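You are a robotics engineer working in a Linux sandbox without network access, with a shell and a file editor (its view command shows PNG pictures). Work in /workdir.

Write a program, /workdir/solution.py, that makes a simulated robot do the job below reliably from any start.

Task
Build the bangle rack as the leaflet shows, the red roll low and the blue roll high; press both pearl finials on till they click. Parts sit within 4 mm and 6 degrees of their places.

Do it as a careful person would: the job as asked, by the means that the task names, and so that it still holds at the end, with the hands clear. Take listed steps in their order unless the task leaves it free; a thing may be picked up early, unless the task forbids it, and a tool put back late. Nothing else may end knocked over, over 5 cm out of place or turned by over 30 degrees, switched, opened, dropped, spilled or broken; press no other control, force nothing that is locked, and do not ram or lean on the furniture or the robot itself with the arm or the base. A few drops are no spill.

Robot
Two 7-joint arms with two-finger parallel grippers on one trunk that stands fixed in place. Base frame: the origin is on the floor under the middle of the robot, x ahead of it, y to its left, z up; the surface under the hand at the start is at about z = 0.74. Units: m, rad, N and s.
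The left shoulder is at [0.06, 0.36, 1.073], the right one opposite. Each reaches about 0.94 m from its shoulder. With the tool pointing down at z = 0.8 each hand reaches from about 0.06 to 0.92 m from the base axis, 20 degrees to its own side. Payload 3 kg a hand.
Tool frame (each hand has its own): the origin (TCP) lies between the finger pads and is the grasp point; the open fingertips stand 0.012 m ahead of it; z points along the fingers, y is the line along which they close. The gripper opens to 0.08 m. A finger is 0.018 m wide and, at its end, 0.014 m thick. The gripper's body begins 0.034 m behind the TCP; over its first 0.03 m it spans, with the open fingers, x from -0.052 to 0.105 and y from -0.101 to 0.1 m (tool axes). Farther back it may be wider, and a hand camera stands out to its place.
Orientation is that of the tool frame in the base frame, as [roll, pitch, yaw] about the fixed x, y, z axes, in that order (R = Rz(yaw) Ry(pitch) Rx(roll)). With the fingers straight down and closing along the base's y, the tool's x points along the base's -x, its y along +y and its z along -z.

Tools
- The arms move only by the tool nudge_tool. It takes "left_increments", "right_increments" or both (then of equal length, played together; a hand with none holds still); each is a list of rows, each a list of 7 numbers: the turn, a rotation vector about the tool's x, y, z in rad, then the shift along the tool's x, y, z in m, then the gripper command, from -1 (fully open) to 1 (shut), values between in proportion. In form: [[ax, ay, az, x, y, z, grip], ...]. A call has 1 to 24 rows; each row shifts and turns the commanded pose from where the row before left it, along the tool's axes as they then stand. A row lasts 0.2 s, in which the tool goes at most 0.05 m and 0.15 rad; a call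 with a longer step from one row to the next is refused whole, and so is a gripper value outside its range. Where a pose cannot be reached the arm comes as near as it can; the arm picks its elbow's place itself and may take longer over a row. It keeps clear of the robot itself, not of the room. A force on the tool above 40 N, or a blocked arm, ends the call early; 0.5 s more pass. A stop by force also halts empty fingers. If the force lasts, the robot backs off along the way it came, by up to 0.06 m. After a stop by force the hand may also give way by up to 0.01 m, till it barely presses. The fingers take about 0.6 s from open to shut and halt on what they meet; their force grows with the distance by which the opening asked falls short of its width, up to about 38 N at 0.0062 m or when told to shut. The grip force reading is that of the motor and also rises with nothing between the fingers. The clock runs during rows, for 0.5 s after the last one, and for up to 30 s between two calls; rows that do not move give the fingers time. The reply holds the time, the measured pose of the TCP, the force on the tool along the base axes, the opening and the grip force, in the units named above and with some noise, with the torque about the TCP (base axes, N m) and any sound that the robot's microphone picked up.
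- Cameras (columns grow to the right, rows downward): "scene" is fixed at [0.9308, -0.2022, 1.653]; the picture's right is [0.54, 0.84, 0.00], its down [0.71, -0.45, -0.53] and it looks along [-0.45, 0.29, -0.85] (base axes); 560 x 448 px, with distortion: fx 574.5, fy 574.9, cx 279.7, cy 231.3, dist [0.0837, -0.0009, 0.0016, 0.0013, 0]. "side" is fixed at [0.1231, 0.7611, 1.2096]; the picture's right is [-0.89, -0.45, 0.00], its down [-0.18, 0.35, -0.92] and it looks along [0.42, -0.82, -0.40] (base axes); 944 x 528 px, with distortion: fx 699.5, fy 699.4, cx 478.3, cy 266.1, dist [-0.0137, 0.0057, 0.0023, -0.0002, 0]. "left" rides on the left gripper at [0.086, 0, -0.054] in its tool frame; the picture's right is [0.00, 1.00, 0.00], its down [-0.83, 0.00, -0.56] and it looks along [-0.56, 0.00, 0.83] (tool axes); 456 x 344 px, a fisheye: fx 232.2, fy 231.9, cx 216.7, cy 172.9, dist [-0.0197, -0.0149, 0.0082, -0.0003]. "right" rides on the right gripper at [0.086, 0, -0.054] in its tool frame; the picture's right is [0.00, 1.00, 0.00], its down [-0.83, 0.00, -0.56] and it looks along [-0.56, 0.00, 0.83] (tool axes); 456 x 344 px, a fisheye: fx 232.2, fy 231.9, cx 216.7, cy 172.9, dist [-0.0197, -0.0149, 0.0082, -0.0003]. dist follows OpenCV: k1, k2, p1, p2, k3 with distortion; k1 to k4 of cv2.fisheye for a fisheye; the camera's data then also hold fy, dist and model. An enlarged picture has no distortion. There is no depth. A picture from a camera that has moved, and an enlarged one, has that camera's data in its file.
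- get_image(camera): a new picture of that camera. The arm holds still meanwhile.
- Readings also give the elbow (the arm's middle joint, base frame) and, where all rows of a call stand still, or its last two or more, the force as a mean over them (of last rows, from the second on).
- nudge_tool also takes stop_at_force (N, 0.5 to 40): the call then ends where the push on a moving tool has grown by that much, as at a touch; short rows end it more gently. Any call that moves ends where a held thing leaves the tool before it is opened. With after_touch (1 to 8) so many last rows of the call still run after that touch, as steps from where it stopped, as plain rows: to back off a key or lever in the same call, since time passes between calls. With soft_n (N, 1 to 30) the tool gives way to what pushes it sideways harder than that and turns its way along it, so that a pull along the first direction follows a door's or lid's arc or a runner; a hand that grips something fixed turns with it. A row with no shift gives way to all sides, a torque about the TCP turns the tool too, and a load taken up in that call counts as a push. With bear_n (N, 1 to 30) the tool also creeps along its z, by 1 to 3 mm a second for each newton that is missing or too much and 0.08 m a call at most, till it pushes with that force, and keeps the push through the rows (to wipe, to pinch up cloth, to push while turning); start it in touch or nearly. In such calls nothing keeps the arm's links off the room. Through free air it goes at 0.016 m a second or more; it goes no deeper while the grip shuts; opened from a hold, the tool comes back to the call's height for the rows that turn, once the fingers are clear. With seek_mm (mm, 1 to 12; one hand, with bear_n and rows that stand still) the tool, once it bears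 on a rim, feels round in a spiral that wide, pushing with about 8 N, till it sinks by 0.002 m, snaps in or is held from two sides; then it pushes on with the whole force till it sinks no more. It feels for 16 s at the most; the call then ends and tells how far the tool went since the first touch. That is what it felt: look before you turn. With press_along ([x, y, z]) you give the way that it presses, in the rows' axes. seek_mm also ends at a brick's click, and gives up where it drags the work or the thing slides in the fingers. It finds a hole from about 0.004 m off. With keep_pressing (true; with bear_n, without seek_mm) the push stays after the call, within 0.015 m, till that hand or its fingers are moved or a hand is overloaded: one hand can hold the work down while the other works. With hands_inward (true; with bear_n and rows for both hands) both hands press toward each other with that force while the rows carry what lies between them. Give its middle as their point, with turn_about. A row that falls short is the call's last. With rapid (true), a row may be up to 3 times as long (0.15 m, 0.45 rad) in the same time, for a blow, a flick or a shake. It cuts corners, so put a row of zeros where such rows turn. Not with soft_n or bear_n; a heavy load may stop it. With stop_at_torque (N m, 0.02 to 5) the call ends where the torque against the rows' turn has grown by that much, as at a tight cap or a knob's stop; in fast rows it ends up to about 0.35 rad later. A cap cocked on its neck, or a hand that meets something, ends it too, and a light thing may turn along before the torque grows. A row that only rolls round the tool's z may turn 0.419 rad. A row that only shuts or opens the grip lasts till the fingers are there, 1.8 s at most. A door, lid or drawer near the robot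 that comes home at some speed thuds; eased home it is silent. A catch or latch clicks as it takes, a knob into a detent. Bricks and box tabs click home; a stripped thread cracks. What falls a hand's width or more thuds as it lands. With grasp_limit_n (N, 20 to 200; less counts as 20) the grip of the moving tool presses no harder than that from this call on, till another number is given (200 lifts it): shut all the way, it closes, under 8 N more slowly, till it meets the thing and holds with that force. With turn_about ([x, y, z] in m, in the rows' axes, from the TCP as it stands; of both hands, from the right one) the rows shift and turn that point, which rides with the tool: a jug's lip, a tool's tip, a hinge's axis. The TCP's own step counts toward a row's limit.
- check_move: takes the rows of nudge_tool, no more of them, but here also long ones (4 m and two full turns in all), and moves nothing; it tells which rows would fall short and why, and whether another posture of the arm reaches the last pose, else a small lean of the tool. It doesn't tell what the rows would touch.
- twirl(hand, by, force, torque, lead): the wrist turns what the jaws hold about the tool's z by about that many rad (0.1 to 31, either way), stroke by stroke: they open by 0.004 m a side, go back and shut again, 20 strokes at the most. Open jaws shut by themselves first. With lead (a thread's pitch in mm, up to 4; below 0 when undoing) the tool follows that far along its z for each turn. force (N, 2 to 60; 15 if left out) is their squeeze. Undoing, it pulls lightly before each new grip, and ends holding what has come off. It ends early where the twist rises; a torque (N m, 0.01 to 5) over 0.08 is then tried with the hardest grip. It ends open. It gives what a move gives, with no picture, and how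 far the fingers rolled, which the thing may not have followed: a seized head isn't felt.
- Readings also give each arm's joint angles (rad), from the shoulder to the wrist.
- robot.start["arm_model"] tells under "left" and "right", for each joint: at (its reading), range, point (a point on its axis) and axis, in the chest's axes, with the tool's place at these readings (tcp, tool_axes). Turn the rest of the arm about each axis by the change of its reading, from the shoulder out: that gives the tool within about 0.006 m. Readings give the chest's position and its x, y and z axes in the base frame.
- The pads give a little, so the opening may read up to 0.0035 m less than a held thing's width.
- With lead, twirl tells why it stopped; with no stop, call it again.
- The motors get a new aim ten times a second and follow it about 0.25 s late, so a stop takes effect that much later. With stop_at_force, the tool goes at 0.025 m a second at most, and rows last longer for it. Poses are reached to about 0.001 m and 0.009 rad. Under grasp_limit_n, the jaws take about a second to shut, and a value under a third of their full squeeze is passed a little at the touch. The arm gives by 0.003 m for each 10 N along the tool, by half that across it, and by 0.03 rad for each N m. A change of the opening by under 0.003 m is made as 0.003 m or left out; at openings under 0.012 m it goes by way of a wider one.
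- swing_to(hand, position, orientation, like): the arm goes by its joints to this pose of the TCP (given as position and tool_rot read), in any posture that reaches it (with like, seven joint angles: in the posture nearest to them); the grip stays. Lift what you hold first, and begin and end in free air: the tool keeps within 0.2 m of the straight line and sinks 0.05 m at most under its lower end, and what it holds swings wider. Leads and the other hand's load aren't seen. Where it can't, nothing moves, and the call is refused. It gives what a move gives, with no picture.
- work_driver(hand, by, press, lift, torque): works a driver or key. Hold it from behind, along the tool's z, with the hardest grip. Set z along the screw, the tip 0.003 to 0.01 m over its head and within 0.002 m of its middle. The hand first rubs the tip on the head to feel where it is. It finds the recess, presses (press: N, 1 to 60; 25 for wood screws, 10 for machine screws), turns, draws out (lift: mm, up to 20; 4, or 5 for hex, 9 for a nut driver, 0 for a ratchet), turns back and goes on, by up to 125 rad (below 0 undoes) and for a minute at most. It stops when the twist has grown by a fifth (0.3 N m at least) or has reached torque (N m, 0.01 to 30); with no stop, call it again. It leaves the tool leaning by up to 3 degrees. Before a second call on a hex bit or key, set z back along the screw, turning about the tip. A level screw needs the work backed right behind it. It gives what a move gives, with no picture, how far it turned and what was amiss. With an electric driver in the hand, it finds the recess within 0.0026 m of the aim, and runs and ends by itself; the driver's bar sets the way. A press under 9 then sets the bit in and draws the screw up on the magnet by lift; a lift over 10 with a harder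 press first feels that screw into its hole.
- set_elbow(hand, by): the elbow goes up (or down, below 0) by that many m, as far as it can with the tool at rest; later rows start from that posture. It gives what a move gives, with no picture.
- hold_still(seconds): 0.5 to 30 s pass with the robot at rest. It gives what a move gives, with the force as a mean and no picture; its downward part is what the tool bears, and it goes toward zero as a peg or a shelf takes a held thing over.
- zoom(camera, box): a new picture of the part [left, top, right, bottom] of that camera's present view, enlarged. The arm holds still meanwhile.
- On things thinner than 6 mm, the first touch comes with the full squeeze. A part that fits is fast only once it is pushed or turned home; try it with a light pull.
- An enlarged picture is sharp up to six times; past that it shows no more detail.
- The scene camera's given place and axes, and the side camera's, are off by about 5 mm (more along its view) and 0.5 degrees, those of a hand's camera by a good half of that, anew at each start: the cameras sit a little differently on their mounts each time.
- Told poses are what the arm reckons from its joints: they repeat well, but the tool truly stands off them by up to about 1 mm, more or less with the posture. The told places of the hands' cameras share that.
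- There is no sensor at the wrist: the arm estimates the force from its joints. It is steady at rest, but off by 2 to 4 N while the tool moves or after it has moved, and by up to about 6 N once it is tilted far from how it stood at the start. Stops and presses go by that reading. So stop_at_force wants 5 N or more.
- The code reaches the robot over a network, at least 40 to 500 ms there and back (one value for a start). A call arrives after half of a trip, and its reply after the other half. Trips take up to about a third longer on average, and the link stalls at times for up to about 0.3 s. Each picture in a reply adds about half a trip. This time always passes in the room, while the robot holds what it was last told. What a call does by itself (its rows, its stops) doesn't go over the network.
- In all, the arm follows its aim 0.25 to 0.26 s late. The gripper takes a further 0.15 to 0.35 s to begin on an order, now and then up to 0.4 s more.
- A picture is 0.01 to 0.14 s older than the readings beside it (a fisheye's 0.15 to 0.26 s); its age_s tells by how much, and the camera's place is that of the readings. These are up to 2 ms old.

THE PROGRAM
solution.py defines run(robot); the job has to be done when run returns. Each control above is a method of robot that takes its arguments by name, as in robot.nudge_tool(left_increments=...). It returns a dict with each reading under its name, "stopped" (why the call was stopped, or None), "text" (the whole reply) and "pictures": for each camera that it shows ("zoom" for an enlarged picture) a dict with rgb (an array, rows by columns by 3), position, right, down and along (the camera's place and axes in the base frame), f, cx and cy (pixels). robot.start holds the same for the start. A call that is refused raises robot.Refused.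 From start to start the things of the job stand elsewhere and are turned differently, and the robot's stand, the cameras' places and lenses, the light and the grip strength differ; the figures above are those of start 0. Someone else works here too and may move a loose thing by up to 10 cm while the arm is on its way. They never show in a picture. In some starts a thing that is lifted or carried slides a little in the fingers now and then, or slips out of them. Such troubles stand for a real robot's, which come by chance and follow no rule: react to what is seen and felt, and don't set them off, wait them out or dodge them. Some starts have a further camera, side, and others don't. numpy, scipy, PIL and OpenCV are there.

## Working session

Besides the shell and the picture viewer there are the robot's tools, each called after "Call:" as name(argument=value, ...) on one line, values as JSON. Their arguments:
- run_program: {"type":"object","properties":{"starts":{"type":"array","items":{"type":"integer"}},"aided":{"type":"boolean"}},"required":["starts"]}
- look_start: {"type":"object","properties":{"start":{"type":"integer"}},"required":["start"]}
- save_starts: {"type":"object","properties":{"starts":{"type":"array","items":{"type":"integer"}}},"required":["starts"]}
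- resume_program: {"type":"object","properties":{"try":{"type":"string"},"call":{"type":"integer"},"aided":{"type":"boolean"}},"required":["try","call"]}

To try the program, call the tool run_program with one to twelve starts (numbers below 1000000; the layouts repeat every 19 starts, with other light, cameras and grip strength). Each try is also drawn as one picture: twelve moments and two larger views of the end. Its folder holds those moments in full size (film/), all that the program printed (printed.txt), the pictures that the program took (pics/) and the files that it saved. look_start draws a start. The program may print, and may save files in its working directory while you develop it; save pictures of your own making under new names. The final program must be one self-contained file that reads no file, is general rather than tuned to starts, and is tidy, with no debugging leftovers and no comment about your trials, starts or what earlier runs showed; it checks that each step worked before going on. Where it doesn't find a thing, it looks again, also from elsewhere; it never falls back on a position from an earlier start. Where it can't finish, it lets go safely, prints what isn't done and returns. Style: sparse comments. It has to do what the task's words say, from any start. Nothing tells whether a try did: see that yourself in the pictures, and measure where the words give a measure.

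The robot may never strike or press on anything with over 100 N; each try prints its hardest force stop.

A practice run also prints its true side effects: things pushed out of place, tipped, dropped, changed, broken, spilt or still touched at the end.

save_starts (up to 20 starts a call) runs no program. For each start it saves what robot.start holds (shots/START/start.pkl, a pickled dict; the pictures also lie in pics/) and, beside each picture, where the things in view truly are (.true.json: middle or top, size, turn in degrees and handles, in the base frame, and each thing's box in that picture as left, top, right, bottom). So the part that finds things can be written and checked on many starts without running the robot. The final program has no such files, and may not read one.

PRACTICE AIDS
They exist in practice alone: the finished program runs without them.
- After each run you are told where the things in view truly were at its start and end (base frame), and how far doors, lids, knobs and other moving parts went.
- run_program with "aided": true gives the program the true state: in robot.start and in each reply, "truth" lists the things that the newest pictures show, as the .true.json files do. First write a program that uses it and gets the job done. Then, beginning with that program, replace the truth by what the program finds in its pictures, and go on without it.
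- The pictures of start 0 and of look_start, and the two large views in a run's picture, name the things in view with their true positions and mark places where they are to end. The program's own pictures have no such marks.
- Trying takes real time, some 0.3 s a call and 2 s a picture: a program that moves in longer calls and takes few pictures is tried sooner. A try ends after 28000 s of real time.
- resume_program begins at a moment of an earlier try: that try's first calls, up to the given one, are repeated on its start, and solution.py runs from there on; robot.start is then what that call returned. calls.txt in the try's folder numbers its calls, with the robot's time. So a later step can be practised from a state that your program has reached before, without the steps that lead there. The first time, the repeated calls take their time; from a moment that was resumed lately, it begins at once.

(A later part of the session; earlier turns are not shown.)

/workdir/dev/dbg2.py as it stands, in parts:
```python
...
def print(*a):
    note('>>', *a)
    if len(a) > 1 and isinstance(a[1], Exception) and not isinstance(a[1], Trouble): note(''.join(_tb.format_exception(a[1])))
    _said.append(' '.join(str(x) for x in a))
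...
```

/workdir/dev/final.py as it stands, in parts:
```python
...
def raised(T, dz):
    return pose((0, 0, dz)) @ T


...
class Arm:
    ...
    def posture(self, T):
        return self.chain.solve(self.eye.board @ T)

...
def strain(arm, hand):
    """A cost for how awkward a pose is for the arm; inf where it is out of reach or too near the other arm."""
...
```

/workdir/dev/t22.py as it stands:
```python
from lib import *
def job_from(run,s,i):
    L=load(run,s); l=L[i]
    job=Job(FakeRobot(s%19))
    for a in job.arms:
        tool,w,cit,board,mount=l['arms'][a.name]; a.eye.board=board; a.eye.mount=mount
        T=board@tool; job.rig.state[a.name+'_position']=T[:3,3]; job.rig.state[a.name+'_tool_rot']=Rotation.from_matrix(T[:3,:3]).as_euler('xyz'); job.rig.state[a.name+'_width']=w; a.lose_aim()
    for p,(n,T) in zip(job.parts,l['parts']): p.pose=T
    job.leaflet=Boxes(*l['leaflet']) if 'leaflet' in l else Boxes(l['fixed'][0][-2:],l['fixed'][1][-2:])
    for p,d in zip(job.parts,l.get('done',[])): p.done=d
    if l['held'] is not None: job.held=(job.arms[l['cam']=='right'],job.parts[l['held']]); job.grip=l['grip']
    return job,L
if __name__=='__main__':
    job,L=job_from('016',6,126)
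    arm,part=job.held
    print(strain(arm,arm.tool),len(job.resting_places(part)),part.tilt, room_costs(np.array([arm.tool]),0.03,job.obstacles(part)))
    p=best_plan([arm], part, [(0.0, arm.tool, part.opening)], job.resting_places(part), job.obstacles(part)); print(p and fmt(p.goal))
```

Call:
run_program(starts=[0,2,4,6,7,9,11,13,14,15,17,18], aided=true)

```text
start 0: the program ran to its end; ended at 1064 s after 682 calls; force stops 0; side effects: none; picture: runs/024_start0/film.png
truly, at the start (base frame, m): rack end middle [0.583, 0.19, 0.822], turned -90.0 degrees; rack end middle [0.573, -0.11, 0.822], turned 90.0 degrees; tie rail middle [0.428, 0.04, 0.766], turned -90.0 degrees; bangle roll middle [0.508, 0.275, 0.771], turned -15.0 degrees; bangle roll middle [0.541, -0.255, 0.765], turned -95.0 degrees; pearl finial middle [0.387, 0.033, 0.748], turned 174.0 degrees; pearl finial middle [0.403, -0.006, 0.76], turned -99.0 degrees; rack plinth middle [0.538, 0.04, 0.763], turned -90.0 degrees; grey work board middle [0.538, 0.04, 0.755], turned -90.0 degrees; bangle rack leaflet middle [0.843, 0.131, 0.873], turned -89.0 degrees
truly, at the end (base frame, m): rack end middle [0.543, 0.115, 0.827], turned -90.0 degrees; rack end middle [0.544, -0.034, 0.826], turned -90.0 degrees; tie rail middle [0.539, 0.04, 0.855], turned -90.0 degrees; bangle roll middle [0.497, 0.041, 0.839], turned -90.0 degrees; bangle roll middle [0.58, 0.039, 0.879], turned -90.0 degrees; pearl finial middle [0.598, 0.115, 0.897], turned 16.0 degrees; pearl finial middle [0.599, -0.034, 0.897], turned -3.0 degrees
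trouble: FORCED DROP right end f0.92 at [ 26. -78. 156.] | trouble: FORCED DROP blue roll f0.34 at [   8. -271.  178.] | trouble: the left hand was stopped: stopped in row 9 (left hand): the  | trouble: FORCED DROP finial f0.21 at [-139.   67.   81.] | the rack is built

start 2: the program ran to its end; ended at 1012 s after 621 calls; force stops 0; side effects: none; picture: runs/024_start2/film.png
truly, at the start (base frame, m): rack end middle [0.533, 0.14, 0.822], turned -90.0 degrees; rack end middle [0.523, -0.16, 0.822], turned 90.0 degrees; tie rail middle [0.378, -0.01, 0.766], turned -90.0 degrees; bangle roll middle [0.553, 0.396, 0.755], turned -16.0 degrees; bangle roll middle [0.377, -0.235, 0.767], turned 56.0 degrees; pearl finial middle [0.323, 0.052, 0.748], turned -142.0 degrees; pearl finial middle [0.513, -0.304, 0.748], turned 60.0 degrees; rack plinth middle [0.488, -0.01, 0.763], turned -90.0 degrees; grey work board middle [0.488, -0.01, 0.755], turned -90.0 degrees; bangle rack leaflet middle [0.801, -0.042, 0.873], turned -97.0 degrees
truly, at the end (base frame, m): rack end middle [0.493, 0.065, 0.826], turned -90.0 degrees; rack end middle [0.493, -0.084, 0.827], turned -90.0 degrees; tie rail middle [0.489, -0.01, 0.855], turned -90.0 degrees; bangle roll middle [0.446, -0.01, 0.839], turned -90.0 degrees; bangle roll middle [0.531, -0.008, 0.879], turned 90.0 degrees; pearl finial middle [0.548, 0.065, 0.897], turned 123.0 degrees; pearl finial middle [0.548, -0.084, 0.897], turned 121.0 degrees
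trouble: FORCED DROP left end f0.84 at [ 27.  75. 155.] | trouble: the left hand was stopped: stopped in row 10 (left hand): the | trouble: FORCED DROP blue roll f0.67 at [ -27. -102.  178.] | trouble: the finial is not seen where it lay | trouble: FORCED DROP finial f0.35 at [ 13. 311. 121.] | the rack is built

start 4: the program ran to its end; ended at 1441 s after 798 calls; force stops 0; side effects: none; picture: runs/024_start4/film.png
truly, at the start (base frame, m): rack end middle [0.483, 0.19, 0.822], turned -90.0 degrees; rack end middle [0.473, -0.11, 0.822], turned 90.0 degrees; tie rail middle [0.328, 0.04, 0.766], turned -90.0 degrees; bangle roll middle [0.533, 0.44, 0.755], turned 169.0 degrees; bangle roll middle [0.474, -0.246, 0.766], turned 70.0 degrees; pearl finial middle [0.324, 0.259, 0.76], turned 107.0 degrees; pearl finial middle [0.344, -0.083, 0.76], turned 69.0 degrees; bangle rack leaflet middle [0.718, -0.032, 0.873], turned -87.0 degrees; rack plinth middle [0.438, 0.04, 0.763], turned -90.0 degrees; grey work board middle [0.438, 0.04, 0.755], turned -90.0 degrees
truly, at the end (base frame, m): rack end middle [0.442, 0.115, 0.826], turned -90.0 degrees; rack end middle [0.443, -0.035, 0.826], turned -90.0 degrees; tie rail middle [0.438, 0.04, 0.855], turned -90.0 degrees; bangle roll middle [0.396, 0.04, 0.839], turned 91.0 degrees; bangle roll middle [0.48, 0.041, 0.879], turned 90.0 degrees; pearl finial middle [0.323, 0.259, 0.76], turned 108.0 degrees; pearl finial middle [0.344, -0.083, 0.76], turned 69.0 degrees
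400. 158.] | trouble: the finial cannot be put down as it is held | trouble: the finial cannot be put down as it is held | trouble: the finial cannot be put down as it is held | trouble: the finial cannot be put down as it is held | trouble: the finial cannot be put down as it is held | trouble: the finial cannot be put down as it is held | stopped: gave up after 6 tries | not done: finial, finial

start 6: the program ran to its end; ended at 1010 s after 617 calls; force stops 0; side effects: none; picture: runs/024_start6/film.png
truly, at the start (base frame, m): rack end middle [0.633, 0.19, 0.822], turned -90.0 degrees; rack end middle [0.623, -0.11, 0.822], turned 90.0 degrees; tie rail middle [0.478, 0.04, 0.766], turned -90.0 degrees; bangle roll middle [0.509, 0.25, 0.767], turned 97.0 degrees; bangle roll middle [0.614, -0.235, 0.767], turned -105.0 degrees; pearl finial middle [0.459, 0.278, 0.76], turned 4.0 degrees; pearl finial middle [0.424, -0.215, 0.748], turned 51.0 degrees; rack plinth middle [0.588, 0.04, 0.763], turned -90.0 degrees; grey work board middle [0.588, 0.04, 0.755], turned -90.0 degrees; bangle rack leaflet middle [0.877, -0.069, 0.873], turned -101.0 degrees
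truly, at the end (base frame, m): rack end middle [0.593, 0.115, 0.827], turned -90.0 degrees; rack end middle [0.593, -0.035, 0.826], turned -90.0 degrees; tie rail middle [0.588, 0.04, 0.855], turned -90.0 degrees; bangle roll middle [0.546, 0.04, 0.839], turned 90.0 degrees; bangle roll middle [0.63, 0.04, 0.879], turned -90.0 degrees; pearl finial middle [0.648, 0.116, 0.897], turned 6.0 degrees; pearl finial middle [0.648, -0.035, 0.897], turned -8.0 degrees
trouble: FORCED DROP left end f0.81 at [ 27.  75. 156.] | trouble: FORCED DROP red roll f0.60 at [-58. 106. 140.] | trouble: the finial is not seen where it lay | trouble: FORCED DROP finial f0.67 at [  60. -151.  132.] | the rack is built

start 7: the program ran to its end; ended at 921 s after 559 calls; force stops 0; side effects: none; picture: runs/024_start7/film.png
truly, at the start (base frame, m): rack end middle [0.533, 0.19, 0.822], turned -90.0 degrees; rack end middle [0.523, -0.11, 0.822], turned 90.0 degrees; tie rail middle [0.378, 0.04, 0.766], turned -90.0 degrees; bangle roll middle [0.433, 0.398, 0.756], turned -109.0 degrees; bangle roll middle [0.424, -0.206, 0.77], turned -161.0 degrees; pearl finial middle [0.364, -0.113, 0.76], turned 97.0 degrees; pearl finial middle [0.612, -0.136, 0.76], turned -108.0 degrees; rack plinth middle [0.488, 0.04, 0.763], turned -90.0 degrees; grey work board middle [0.488, 0.04, 0.755], turned -90.0 degrees; bangle rack leaflet middle [0.781, 0.081, 0.873], turned -88.0 degrees
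truly, at the end (base frame, m): rack end middle [0.493, 0.115, 0.827], turned -90.0 degrees; rack end middle [0.493, -0.035, 0.826], turned -90.0 degrees; tie rail middle [0.488, 0.04, 0.855], turned -90.0 degrees; bangle roll middle [0.446, 0.039, 0.839], turned -90.0 degrees; bangle roll middle [0.53, 0.041, 0.879], turned -90.0 degrees; pearl finial middle [0.548, -0.035, 0.897], turned 80.0 degrees; pearl finial middle [0.548, 0.114, 0.897], turned -119.0 degrees
trouble: FORCED DROP tie rail f0.24 at [-110.  -12.  116.] | trouble: FORCED DROP red roll f0.69 at [-55. 357. 223.] | trouble: FORCED DROP finial f0.81 at [ 61. 150. 123.] | the rack is built

start 9: the program ran to its end; ended at 2159 s after 1500 calls; force stops 0; side effects: none; picture: runs/024_start9/film.png
truly, at the start (base frame, m): rack end middle [0.583, 0.19, 0.822], turned -90.0 degrees; rack end middle [0.573, -0.11, 0.822], turned 90.0 degrees; tie rail middle [0.428, 0.04, 0.766], turned -90.0 degrees; bangle roll middle [0.626, 0.418, 0.755], turned -61.0 degrees; bangle roll middle [0.649, 0.036, 0.767], turned -88.0 degrees; pearl finial middle [0.407, -0.092, 0.76], turned -139.0 degrees; pearl finial middle [0.531, -0.177, 0.76], turned 15.0 degrees; rack plinth middle [0.538, 0.04, 0.763], turned -90.0 degrees; grey work board middle [0.538, 0.04, 0.755], turned -90.0 degrees; bangle rack leaflet middle [0.826, 0.091, 0.873], turned -97.0 degrees
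truly, at the end (base frame, m): rack end middle [0.543, 0.115, 0.826], turned -90.0 degrees; rack end middle [0.54, -0.035, 0.829], turned -90.0 degrees; tie rail middle [0.577, 0.015, 0.776], turned 93.0 degrees; bangle roll middle [0.538, -0.289, 0.755], turned -180.0 degrees; bangle roll middle [0.557, 0.275, 0.77], turned 0.0 degrees; pearl finial middle [0.407, -0.092, 0.76], turned -138.0 degrees; pearl finial middle [0.559, -0.195, 0.76], turned 21.0 degrees; rack plinth middle [0.538, 0.04, 0.763], turned -90.0 degrees; grey work board middle [0.538, 0.04, 0.755], turned -90.0 degrees; bangle rack leaflet middle [0.826, 0.091, 0.873], turned -97.0 degrees
ions)
  File "solution.py", line 1057, in send
    return self.rig.call('nudge_tool', **{self.name + '_increments': rows}, **options)
           ~~~~~~~~~~~~~^^^^^^^^^^^^^^^^^^^^^^^^^^^^^^^^^^^^^^^^^^^^^^^^^^^^^^^^^^^^^^
  File "solution.py", line 887, in call
    reply = getattr(self.robot, control)(**arguments)
  File "solution.py", line 2189, in f
    if self.n > 1500: raise RuntimeError('too many calls')
                      ^^^^^^^^^^^^^^^^^^^^^^^^^^^^^^^^^^^^
RuntimeError: too many calls

trouble: FORCED DROP left end f0.51 at [ 48. 113. 154.] | trouble: FORCED DROP blue roll f0.27 at [111.  -4. 120.] | trouble: the finial is not seen where it lay | trouble: there is no room to take the finial | trouble: the right end does not get into its place | trouble: the right end does not get into its place | trouble: the right end does not get into its place

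start 11: the program ran to its end; ended at 2265 s after 1500 calls; force stops 0; side effects: none; picture: runs/024_start11/film.png
truly, at the start (base frame, m): rack end middle [0.533, 0.14, 0.822], turned -90.0 degrees; rack end middle [0.523, -0.16, 0.822], turned 90.0 degrees; tie rail middle [0.378, -0.01, 0.766], turned -90.0 degrees; bangle roll middle [0.555, 0.171, 0.767], turned 0.0 degrees; bangle roll middle [0.607, -0.02, 0.767], turned 87.0 degrees; pearl finial middle [0.491, 0.296, 0.748], turned 59.0 degrees; pearl finial middle [0.431, -0.184, 0.76], turned -152.0 degrees; rack plinth middle [0.488, -0.01, 0.763], turned -90.0 degrees; grey work board middle [0.488, -0.01, 0.755], turned -90.0 degrees; bangle rack leaflet middle [0.801, 0.027, 0.873], turned -84.0 degrees
truly, at the end (base frame, m): rack end middle [0.494, 0.065, 0.826], turned -90.0 degrees; rack end middle [0.494, -0.085, 0.826], turned -90.0 degrees; tie rail middle [0.489, -0.01, 0.855], turned -90.0 degrees; bangle roll middle [0.508, 0.225, 0.77], turned 0.0 degrees; bangle roll middle [0.508, -0.245, 0.77], turned 0.0 degrees; pearl finial middle [0.549, 0.065, 0.897], turned -2.0 degrees; pearl finial middle [0.556, -0.121, 0.76], turned 128.0 degrees; rack plinth middle [0.49, -0.01, 0.763], turned -90.0 degrees; grey work board middle [0.49, -0.01, 0.755], turned -90.0 degrees; thin bangle middle [0.608, 0.67, 0.757], turned -90.0 degrees; bangle rack leaflet middle [0.801, 0.027, 0.873], turned -84.0 degrees; bangle rest middle [0.608, 0.67, 0.748], turned -90.0 degrees
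eye, box)
  File "solution.py", line 903, in picture
    self.settle()
    ~~~~~~~~~~~^^
  File "solution.py", line 896, in settle
    self.call('hold_still', seconds=seconds)
    ~~~~~~~~~^^^^^^^^^^^^^^^^^^^^^^^^^^^^^^^
  File "solution.py", line 887, in call
    reply = getattr(self.robot, control)(**arguments)
  File "solution.py", line 2189, in f
    if self.n > 1500: raise RuntimeError('too many calls')
                      ^^^^^^^^^^^^^^^^^^^^^^^^^^^^^^^^^^^^
RuntimeError: too many calls

CED DROP left end f0.66 at [ 37.  94. 156.] | trouble: FORCED DROP red roll f0.86 at [-43. -48. 189.] | trouble: the finial is not seen where it lay | trouble: FORCED DROP finial f0.88 at [  60. -101.  191.] | trouble: there is no room to take the finial | trouble: there is no room to take the right end | trouble: there is no room to take the finial | trouble: the tie rail is not seen where it lay

start 13: the program ran to its end; ended at 749 s after 501 calls; force stops 0; side effects: none; picture: runs/024_start13/film.png
truly, at the start (base frame, m): rack end middle [0.633, 0.09, 0.822], turned -90.0 degrees; rack end middle [0.623, -0.21, 0.822], turned 90.0 degrees; tie rail middle [0.478, -0.06, 0.766], turned -90.0 degrees; bangle roll middle [0.573, 0.136, 0.767], turned 167.0 degrees; bangle roll middle [0.532, -0.26, 0.767], turned -169.0 degrees; pearl finial middle [0.706, -0.032, 0.76], turned 39.0 degrees; pearl finial middle [0.655, -0.337, 0.76], turned 154.0 degrees; rack plinth middle [0.588, -0.06, 0.763], turned -90.0 degrees; grey work board middle [0.588, -0.06, 0.755], turned -90.0 degrees; bangle rack leaflet middle [0.9, -0.121, 0.873], turned -86.0 degrees
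truly, at the end (base frame, m): rack end middle [0.593, 0.015, 0.826], turned -90.0 degrees; rack end middle [0.594, -0.135, 0.826], turned -90.0 degrees; tie rail middle [0.589, -0.06, 0.855], turned -90.0 degrees; bangle roll middle [0.547, -0.06, 0.839], turned 90.0 degrees; bangle roll middle [0.63, -0.06, 0.879], turned -90.0 degrees; pearl finial middle [0.648, 0.016, 0.897], turned 65.0 degrees; pearl finial middle [0.649, -0.135, 0.897], turned 173.0 degrees
trouble: FORCED DROP tie rail f0.50 at [-110.   13.  175.] | trouble: FORCED DROP blue roll f0.38 at [ -48. -183.  178.] | trouble: FORCED DROP finial f0.16 at [120.  27. 116.] | the rack is built

start 14: the program ran to its end; ended at 744 s after 465 calls; force stops 0; side effects: none; picture: runs/024_start14/film.png
truly, at the start (base frame, m): rack end middle [0.583, 0.09, 0.822], turned -90.0 degrees; rack end middle [0.573, -0.21, 0.822], turned 90.0 degrees; tie rail middle [0.428, -0.06, 0.766], turned -90.0 degrees; bangle roll middle [0.436, 0.142, 0.767], turned -177.0 degrees; bangle roll middle [0.528, -0.354, 0.765], turned 82.0 degrees; pearl finial middle [0.403, 0.004, 0.76], turned 177.0 degrees; pearl finial middle [0.422, -0.18, 0.76], turned -72.0 degrees; rack plinth middle [0.538, -0.06, 0.763], turned -90.0 degrees; grey work board middle [0.538, -0.06, 0.755], turned -90.0 degrees; bangle rack leaflet middle [0.855, -0.056, 0.873], turned -106.0 degrees
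truly, at the end (base frame, m): rack end middle [0.543, 0.015, 0.826], turned -90.0 degrees; rack end middle [0.543, -0.135, 0.826], turned -90.0 degrees; tie rail middle [0.538, -0.06, 0.855], turned -90.0 degrees; bangle roll middle [0.496, -0.06, 0.839], turned -90.0 degrees; bangle roll middle [0.58, -0.06, 0.879], turned 90.0 degrees; pearl finial middle [0.598, 0.015, 0.897], turned -153.0 degrees; pearl finial middle [0.598, -0.134, 0.897], turned -58.0 degrees
trouble: FORCED DROP tie rail f0.93 at [ -0.  13. 163.] | trouble: the blue roll is not seen where it lay | trouble: FORCED DROP blue roll f0.98 at [ 42.  -0. 171.] | trouble: FORCED DROP finial f0.41 at [ -29. -135.  123.] | the rack is built

start 15: the program ran to its end; ended at 996 s after 549 calls; force stops 0; side effects: none; picture: runs/024_start15/film.png
truly, at the start (base frame, m): rack end middle [0.683, 0.09, 0.822], turned -90.0 degrees; rack end middle [0.673, -0.21, 0.822], turned 90.0 degrees; tie rail middle [0.528, -0.06, 0.766], turned -90.0 degrees; bangle roll middle [0.59, 0.145, 0.767], turned -12.0 degrees; bangle roll middle [0.572, -0.333, 0.767], turned 87.0 degrees; pearl finial middle [0.72, 0.261, 0.748], turned 47.0 degrees; pearl finial middle [0.748, -0.161, 0.76], turned 60.0 degrees; rack plinth middle [0.638, -0.06, 0.763], turned -90.0 degrees; grey work board middle [0.638, -0.06, 0.755], turned -90.0 degrees
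truly, at the end (base frame, m): rack end middle [0.643, 0.015, 0.826], turned -90.0 degrees; rack end middle [0.643, -0.135, 0.826], turned -90.0 degrees; tie rail middle [0.639, -0.06, 0.855], turned -90.0 degrees; bangle roll middle [0.597, -0.058, 0.839], turned -90.0 degrees; bangle roll middle [0.68, -0.06, 0.879], turned 90.0 degrees; pearl finial middle [0.698, 0.015, 0.897], turned -2.0 degrees; pearl finial middle [0.698, -0.135, 0.897], turned 61.0 degrees
trouble: FORCED DROP left end f0.81 at [ 27.  75. 156.] | trouble: FORCED DROP blue roll f0.30 at [ -63. -273.  178.] | trouble: FORCED DROP finial f0.16 at [-17. 325.  61.] | the rack is built

start 17: the program ran to its end; ended at 1068 s after 685 calls; force stops 0; side effects: none; picture: runs/024_start17/film.png
truly, at the start (base frame, m): rack end middle [0.683, 0.19, 0.822], turned -90.0 degrees; rack end middle [0.673, -0.11, 0.822], turned 90.0 degrees; tie rail middle [0.528, 0.04, 0.766], turned -90.0 degrees; bangle roll middle [0.711, 0.314, 0.767], turned 155.0 degrees; bangle roll middle [0.639, -0.354, 0.755], turned 155.0 degrees; pearl finial middle [0.787, 0.128, 0.749], turned -157.0 degrees; pearl finial middle [0.76, 0.007, 0.76], turned 151.0 degrees; rack plinth middle [0.638, 0.04, 0.763], turned -90.0 degrees; grey work board middle [0.638, 0.04, 0.755], turned -90.0 degrees
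truly, at the end (base frame, m): rack end middle [0.643, 0.115, 0.826], turned -90.0 degrees; rack end middle [0.643, -0.035, 0.826], turned -90.0 degrees; tie rail middle [0.638, 0.04, 0.855], turned -90.0 degrees; bangle roll middle [0.596, 0.039, 0.839], turned 90.0 degrees; bangle roll middle [0.681, 0.04, 0.879], turned 90.0 degrees; pearl finial middle [0.698, 0.115, 0.897], turned -162.0 degrees; pearl finial middle [0.698, -0.035, 0.897], turned 172.0 degrees
trouble: FORCED DROP right end f0.73 at [ 24. -94. 155.] | trouble: the left hand was stopped: stopped in row 8 (left hand): the  | trouble: the right hand was stopped: stopped in row 2 (right hand): th | trouble: FORCED DROP finial f0.44 at [ 56. 267. 121.] | the rack is built

start 18: the program ran to its end; ended at 868 s after 606 calls; force stops 0; side effects: none; picture: runs/024_start18/film.png
truly, at the start (base frame, m): rack end middle [0.533, 0.19, 0.822], turned -90.0 degrees; rack end middle [0.523, -0.11, 0.822], turned 90.0 degrees; tie rail middle [0.378, 0.04, 0.766], turned -90.0 degrees; bangle roll middle [0.421, 0.317, 0.767], turned -5.0 degrees; bangle roll middle [0.382, -0.181, 0.767], turned 115.0 degrees; pearl finial middle [0.653, 0.193, 0.748], turned 116.0 degrees; pearl finial middle [0.424, 0.226, 0.76], turned 80.0 degrees; bangle rack leaflet middle [0.759, -0.032, 0.873], turned -89.0 degrees; rack plinth middle [0.488, 0.04, 0.763], turned -90.0 degrees; grey work board middle [0.488, 0.04, 0.755], turned -90.0 degrees
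truly, at the end (base frame, m): rack end middle [0.493, 0.115, 0.826], turned -90.0 degrees; rack end middle [0.493, -0.035, 0.827], turned -90.0 degrees; tie rail middle [0.489, 0.04, 0.855], turned -90.0 degrees; bangle roll middle [0.446, 0.041, 0.839], turned -90.0 degrees; bangle roll middle [0.53, 0.04, 0.879], turned 90.0 degrees; pearl finial middle [0.548, 0.115, 0.897], turned -67.0 degrees; pearl finial middle [0.548, -0.036, 0.897], turned 80.0 degrees
trouble: FORCED DROP left end f0.41 at [ 57. 131. 155.] | trouble: FORCED DROP red roll f0.83 at [-44.  21. 158.] | trouble: FORCED DROP finial f0.44 at [ 55. 243. 121.] | the rack is built
```

```bash
cd /workdir/runs; grep -B12 -A12 -m1 "FORCED DROP finial" 024_start4/notes.txt | cut -c1-210; grep -B5 -A3 -m1 "cannot be put down" 024_start4/notes.txt | cut -c1-210; grep ">>" 024_start4/notes.txt | cut -c1-100 | uniq -c;  grep -l "leant" 024*/notes.txt; grep -h "easy_way" 024*/notes.txt | cut -d' ' -f3- | sort | uniq -c
```

```text
#629 t1118 study_finial True finial L128 sh -1.00 est [-113.4  218.8    8.6] err [ 0.6 -0.2  0.6] yaw 107.0 tilt 0 hole 0.0
#629 take finial left c0.89 hand [-112.4  219.1   14.5    0.3    0.     0.2] w0.034 to [60. 75.] t0
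#635 t1134 confirm finial L129 sh -1.00 est [-114.2  219.2    8.6] err [-0.2  0.2  0.6] yaw 107.0 tilt 0
#637 t1139 touch False tool [-114.1  220.    14. ] F [ 1.9  0.5 -0.2]
#641 t1143 check_hold finial L130 sh 1.00 est [-114.2  219.9   37.7] err [ 0.8 -0.1 -0.3] yaw 107.0 tilt 0 tool [-114.1  219.8   44.4] F [ 0.6  1.5 -0.8] w 0.0171 grip [-1.1  0.1  6.7]
>> trouble: the finial cannot be put down as it is held
#644 t1146 check_hold finial L131 sh 1.00 est [-114.4  219.8   57.5] err [ 0.6 -0.2 -0.5] yaw 107.0 tilt 0 tool [-114.5  219.6   64.5] F [ 1.9  0.6 -2.1] w 0.0171 grip [-1.4  0.1  6.9]
#646 t1154 touch True tool [-113.7  219.6   14.3] F [ 1.  -0.5  0.4]
#648 t1157 recover 
      1 >> trouble: FORCED DROP right end f0.88 at [ 26. -84. 156.]
      1 >> trouble: there is no room to take the right end
      1 >> trouble: FORCED DROP red roll f0.21 at [ 95. 400. 158.]
      6 >> trouble: the finial cannot be put down as it is held
      1 >> stopped: gave up after 6 tries
      1 >> not done: finial, finial
      7 easy_way False held True
```

```bash
cd /workdir/runs; grep -A400 -m1 "finial is not seen" 024_start9/notes.txt | grep "take\|>>\|in_the_way\|build\|study_fin\|mount" | cut -c1-190 | head -32
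```

```text
>> trouble: the finial is not seen where it lay
#423 t620 study_finial False finial L88 sh -1.00 est [  -7.1 -216.7    8.1] err [  1.9 -63.7   0.1] yaw 21.0 tilt 0 hole 0.0
#434 t634 study_finial True finial L91 sh -1.00 est [  -9.  -153.2    8.1] err [-0.  -0.2  0.1] yaw 21.0 tilt 0 hole 0.0
#434 t634 in_the_way ['blue roll', 'red roll', 'tie rail', 'right end'] cpu4.0
#441 take blue roll left c0.80 hand [ 42.3  -0.4 126.4  -1.6  -0.2  -0. ] w0.050 to [ 20. 235.] t10
#481 take red roll right c1.72 hand [-41.4   0.5  86.8   1.6  -0.6  -0. ] w0.038 to [   0. -330.] t35
#518 take tie rail right c1.51 hand [ -0.  -12.  105.6   1.6  -0.    0. ] w0.020 to [-110.    0.] t0
#555 take right end right c0.62 hand [ 26.7 -74.7 108.5  -0.   -0.   -0.2] w0.030 to [  0. -75.] t0
#598 t876 study_finial True finial L123 sh -1.00 est [  -9.8 -152.9    8.5] err [-0.8  0.1  0.5] yaw 21.0 tilt 0 hole 0.0
>> trouble: there is no room to take the finial
#599 t879 mount done False
#607 t894 build right end done True
#617 take tie rail right c0.63 hand [-109.9  -11.    16.2    1.6    0.     0. ] w0.020 to [0. 0.] t0
#649 t957 build tie rail done True cpu1.6
#658 take red roll right c1.08 hand [  -0.2 -330.9    2.4   -0.     0.    -0. ] w0.050 to [-42.   0.] t30
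#692 t1019 build red roll done True
#702 take blue roll left c0.58 hand [ 19.8 235.   17.1  -0.    0.   -0. ] w0.050 to [42.  0.] t0
#733 t1083 build blue roll done True
#743 t1100 study_finial True finial L154 sh -1.00 est [  -9.  -152.9    8.1] err [0.  0.1 0.1] yaw 21.0 tilt 0 hole 0.0
#743 t1100 in_the_way ['blue roll', 'red roll', 'tie rail', 'right end'] cpu4.2
#750 take blue roll left c0.91 hand [ 41.5  -0.4 130.5  -1.6   0.   -0. ] w0.050 to [ 20. 235.] t0
#790 take red roll right c1.63 hand [-41.5   0.9  86.7   1.6  -0.4   0. ] w0.038 to [   0. -330.] t25
#833 take tie rail right c2.75 hand [ -0.3 -11.9 105.7   1.6  -0.    0. ] w0.020 to [40. 12.] t20
#865 take right end left c3.95 hand [ 23.8 -75.3 115.7  -0.   -0.   -0. ] w0.030 to [ 40. 150.] t0
#913 t1363 study_finial True finial L187 sh -1.00 est [  -9.8 -152.8    8.6] err [-0.8  0.2  0.6] yaw 21.0 tilt 0 hole 0.0
#913 take finial right c1.23 hand [ -12.4 -154.3   13.3    0.5    0.     0. ] w0.034 to [  20. -235.] t0
#930 t1384 mount done False cpu19.9
#942 take right end left c2.89 hand [ 14.3 149.5 111.9  -3.1   0.   -0. ] w0.030 to [  0. -75.] t0
#1015 take right end right c1.85 hand [ 19.1 -75.  119.6  -0.   -0.   -0. ] w0.030 to [  0. -75.] t0
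#1050 take right end right c1.85 hand [ 19.3 -74.9 119.7   0.   -0.   -0.1] w0.030 to [  0. -75.] t0
#1085 take right end right c1.85 hand [ 19.  -74.8 119.7   0.   -0.   -0.1] w0.030 to [  0. -75.] t0
#1120 take right end right c1.85 hand [ 19.2 -74.9 119.5   0.   -0.   -0. ] w0.030 to [  0. -75.] t0
```

```bash
cd /workdir/dev; cat > t48.py <<'E'
from t22 import *
job,L=job_from('024',4,130); arm,part=job.held
T=arm.tool
for dz in (-0.03,0,0.03,0.06,0.1,0.15,0.206): 
    q=arm.posture(raised(T,dz)); print(dz, None if q is None else np.round(q,2), strain(arm,raised(T,dz)))
print(arm.chain.low,arm.chain.high)
E
python3 t48.py; grep -B8 -A6 "no room to take the right end" ../runs/024_start4/notes.txt | cut -c1-200
```

```text
-0.03 [0.46 0.2  0.   2.92 0.63 0.19 0.1 ] 0.20591859017590777
0 None inf
0.03 None inf
0.06 None inf
0.1 None inf
0.15 None inf
0.206 [ 0.31 -0.7   0.    2.87  0.1   1.12  0.52] 0.0
[-2.74234 -1.60788 -2.74234  0.22472 -2.74234 -0.45596 -3.52774] [2.74234 1.60788 2.74234 2.91687 2.74234 3.00414 1.95694]
#201 t365 check_hold left end L41 sh 0.94 est [  4.8  75.5 104. ] err [-0.2  0.5 -0. ] yaw -90.0 tilt 0 tool [ 26.9  75.6 137.4] F [-0.4  2.  -1.4] w 0.0078 grip [47.5  0.2 96.3]
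#202 t368 bring [ 40. 150.   0.] [0. 0. 0.]
#204 t369 check_hold left end L42 sh 0.95 est [ 44.8 150.  109.1] err [-0.2  0.   0.1] yaw -90.0 tilt 0 tool [ 66.8 150.  142.5] F [-2.   1.8 -0.6] w 0.0078 grip [47.6  0.1 96.3]
#205 t369 seen_goal L43 sh 0.88 shift [ 0.2 -0.5 -0.5]
#209 t378 touch True tool [ 67.3 149.  103.6] F [-0.8  0.3  0.6]
#211 t379 check_hold left end L44 sh 0.96 est [ 45.2 149.2  70.1] err [0.2 0.2 0.1] yaw -90.0 tilt 0 tool [ 67.3 149.  103.6] F [-1.1  0.1  0.1] w 0.0078 grip [47.7  0.1 96.4]
#223 t398 study True left end L46 sh 0.97 est [ 44.9 149.4  71.2] err [-0.1  0.4  1.2] yaw -90.0 tilt 0 off 84.8
#233 t413 study True right end L48 sh 1.00 est [ 1.3 -5.8 26.5] err [-0.7 -0.8  0.5] yaw 14.0 tilt 90 off 172.9
>> trouble: there is no room to take the right end
#234 t415 recover 
#234 t415 build right end done False
#234 t415 clear_ahead  cpu8.5
#243 t436 study True left end L50 sh 0.98 est [ 45.1 149.4  71.1] err [0.1 0.4 1.1] yaw -90.0 tilt 0 off 84.8
#243 take left end left c0.56 hand [ 67.2 149.5 104.1  -0.   -0.   -0.2] w0.030 to [ 0. 75.] t0
#249 t447 confirm left end L51 sh 0.98 est [ 45.5 149.5  70.6] err [0.5 0.5 0.6] yaw -90.0 tilt 0
```

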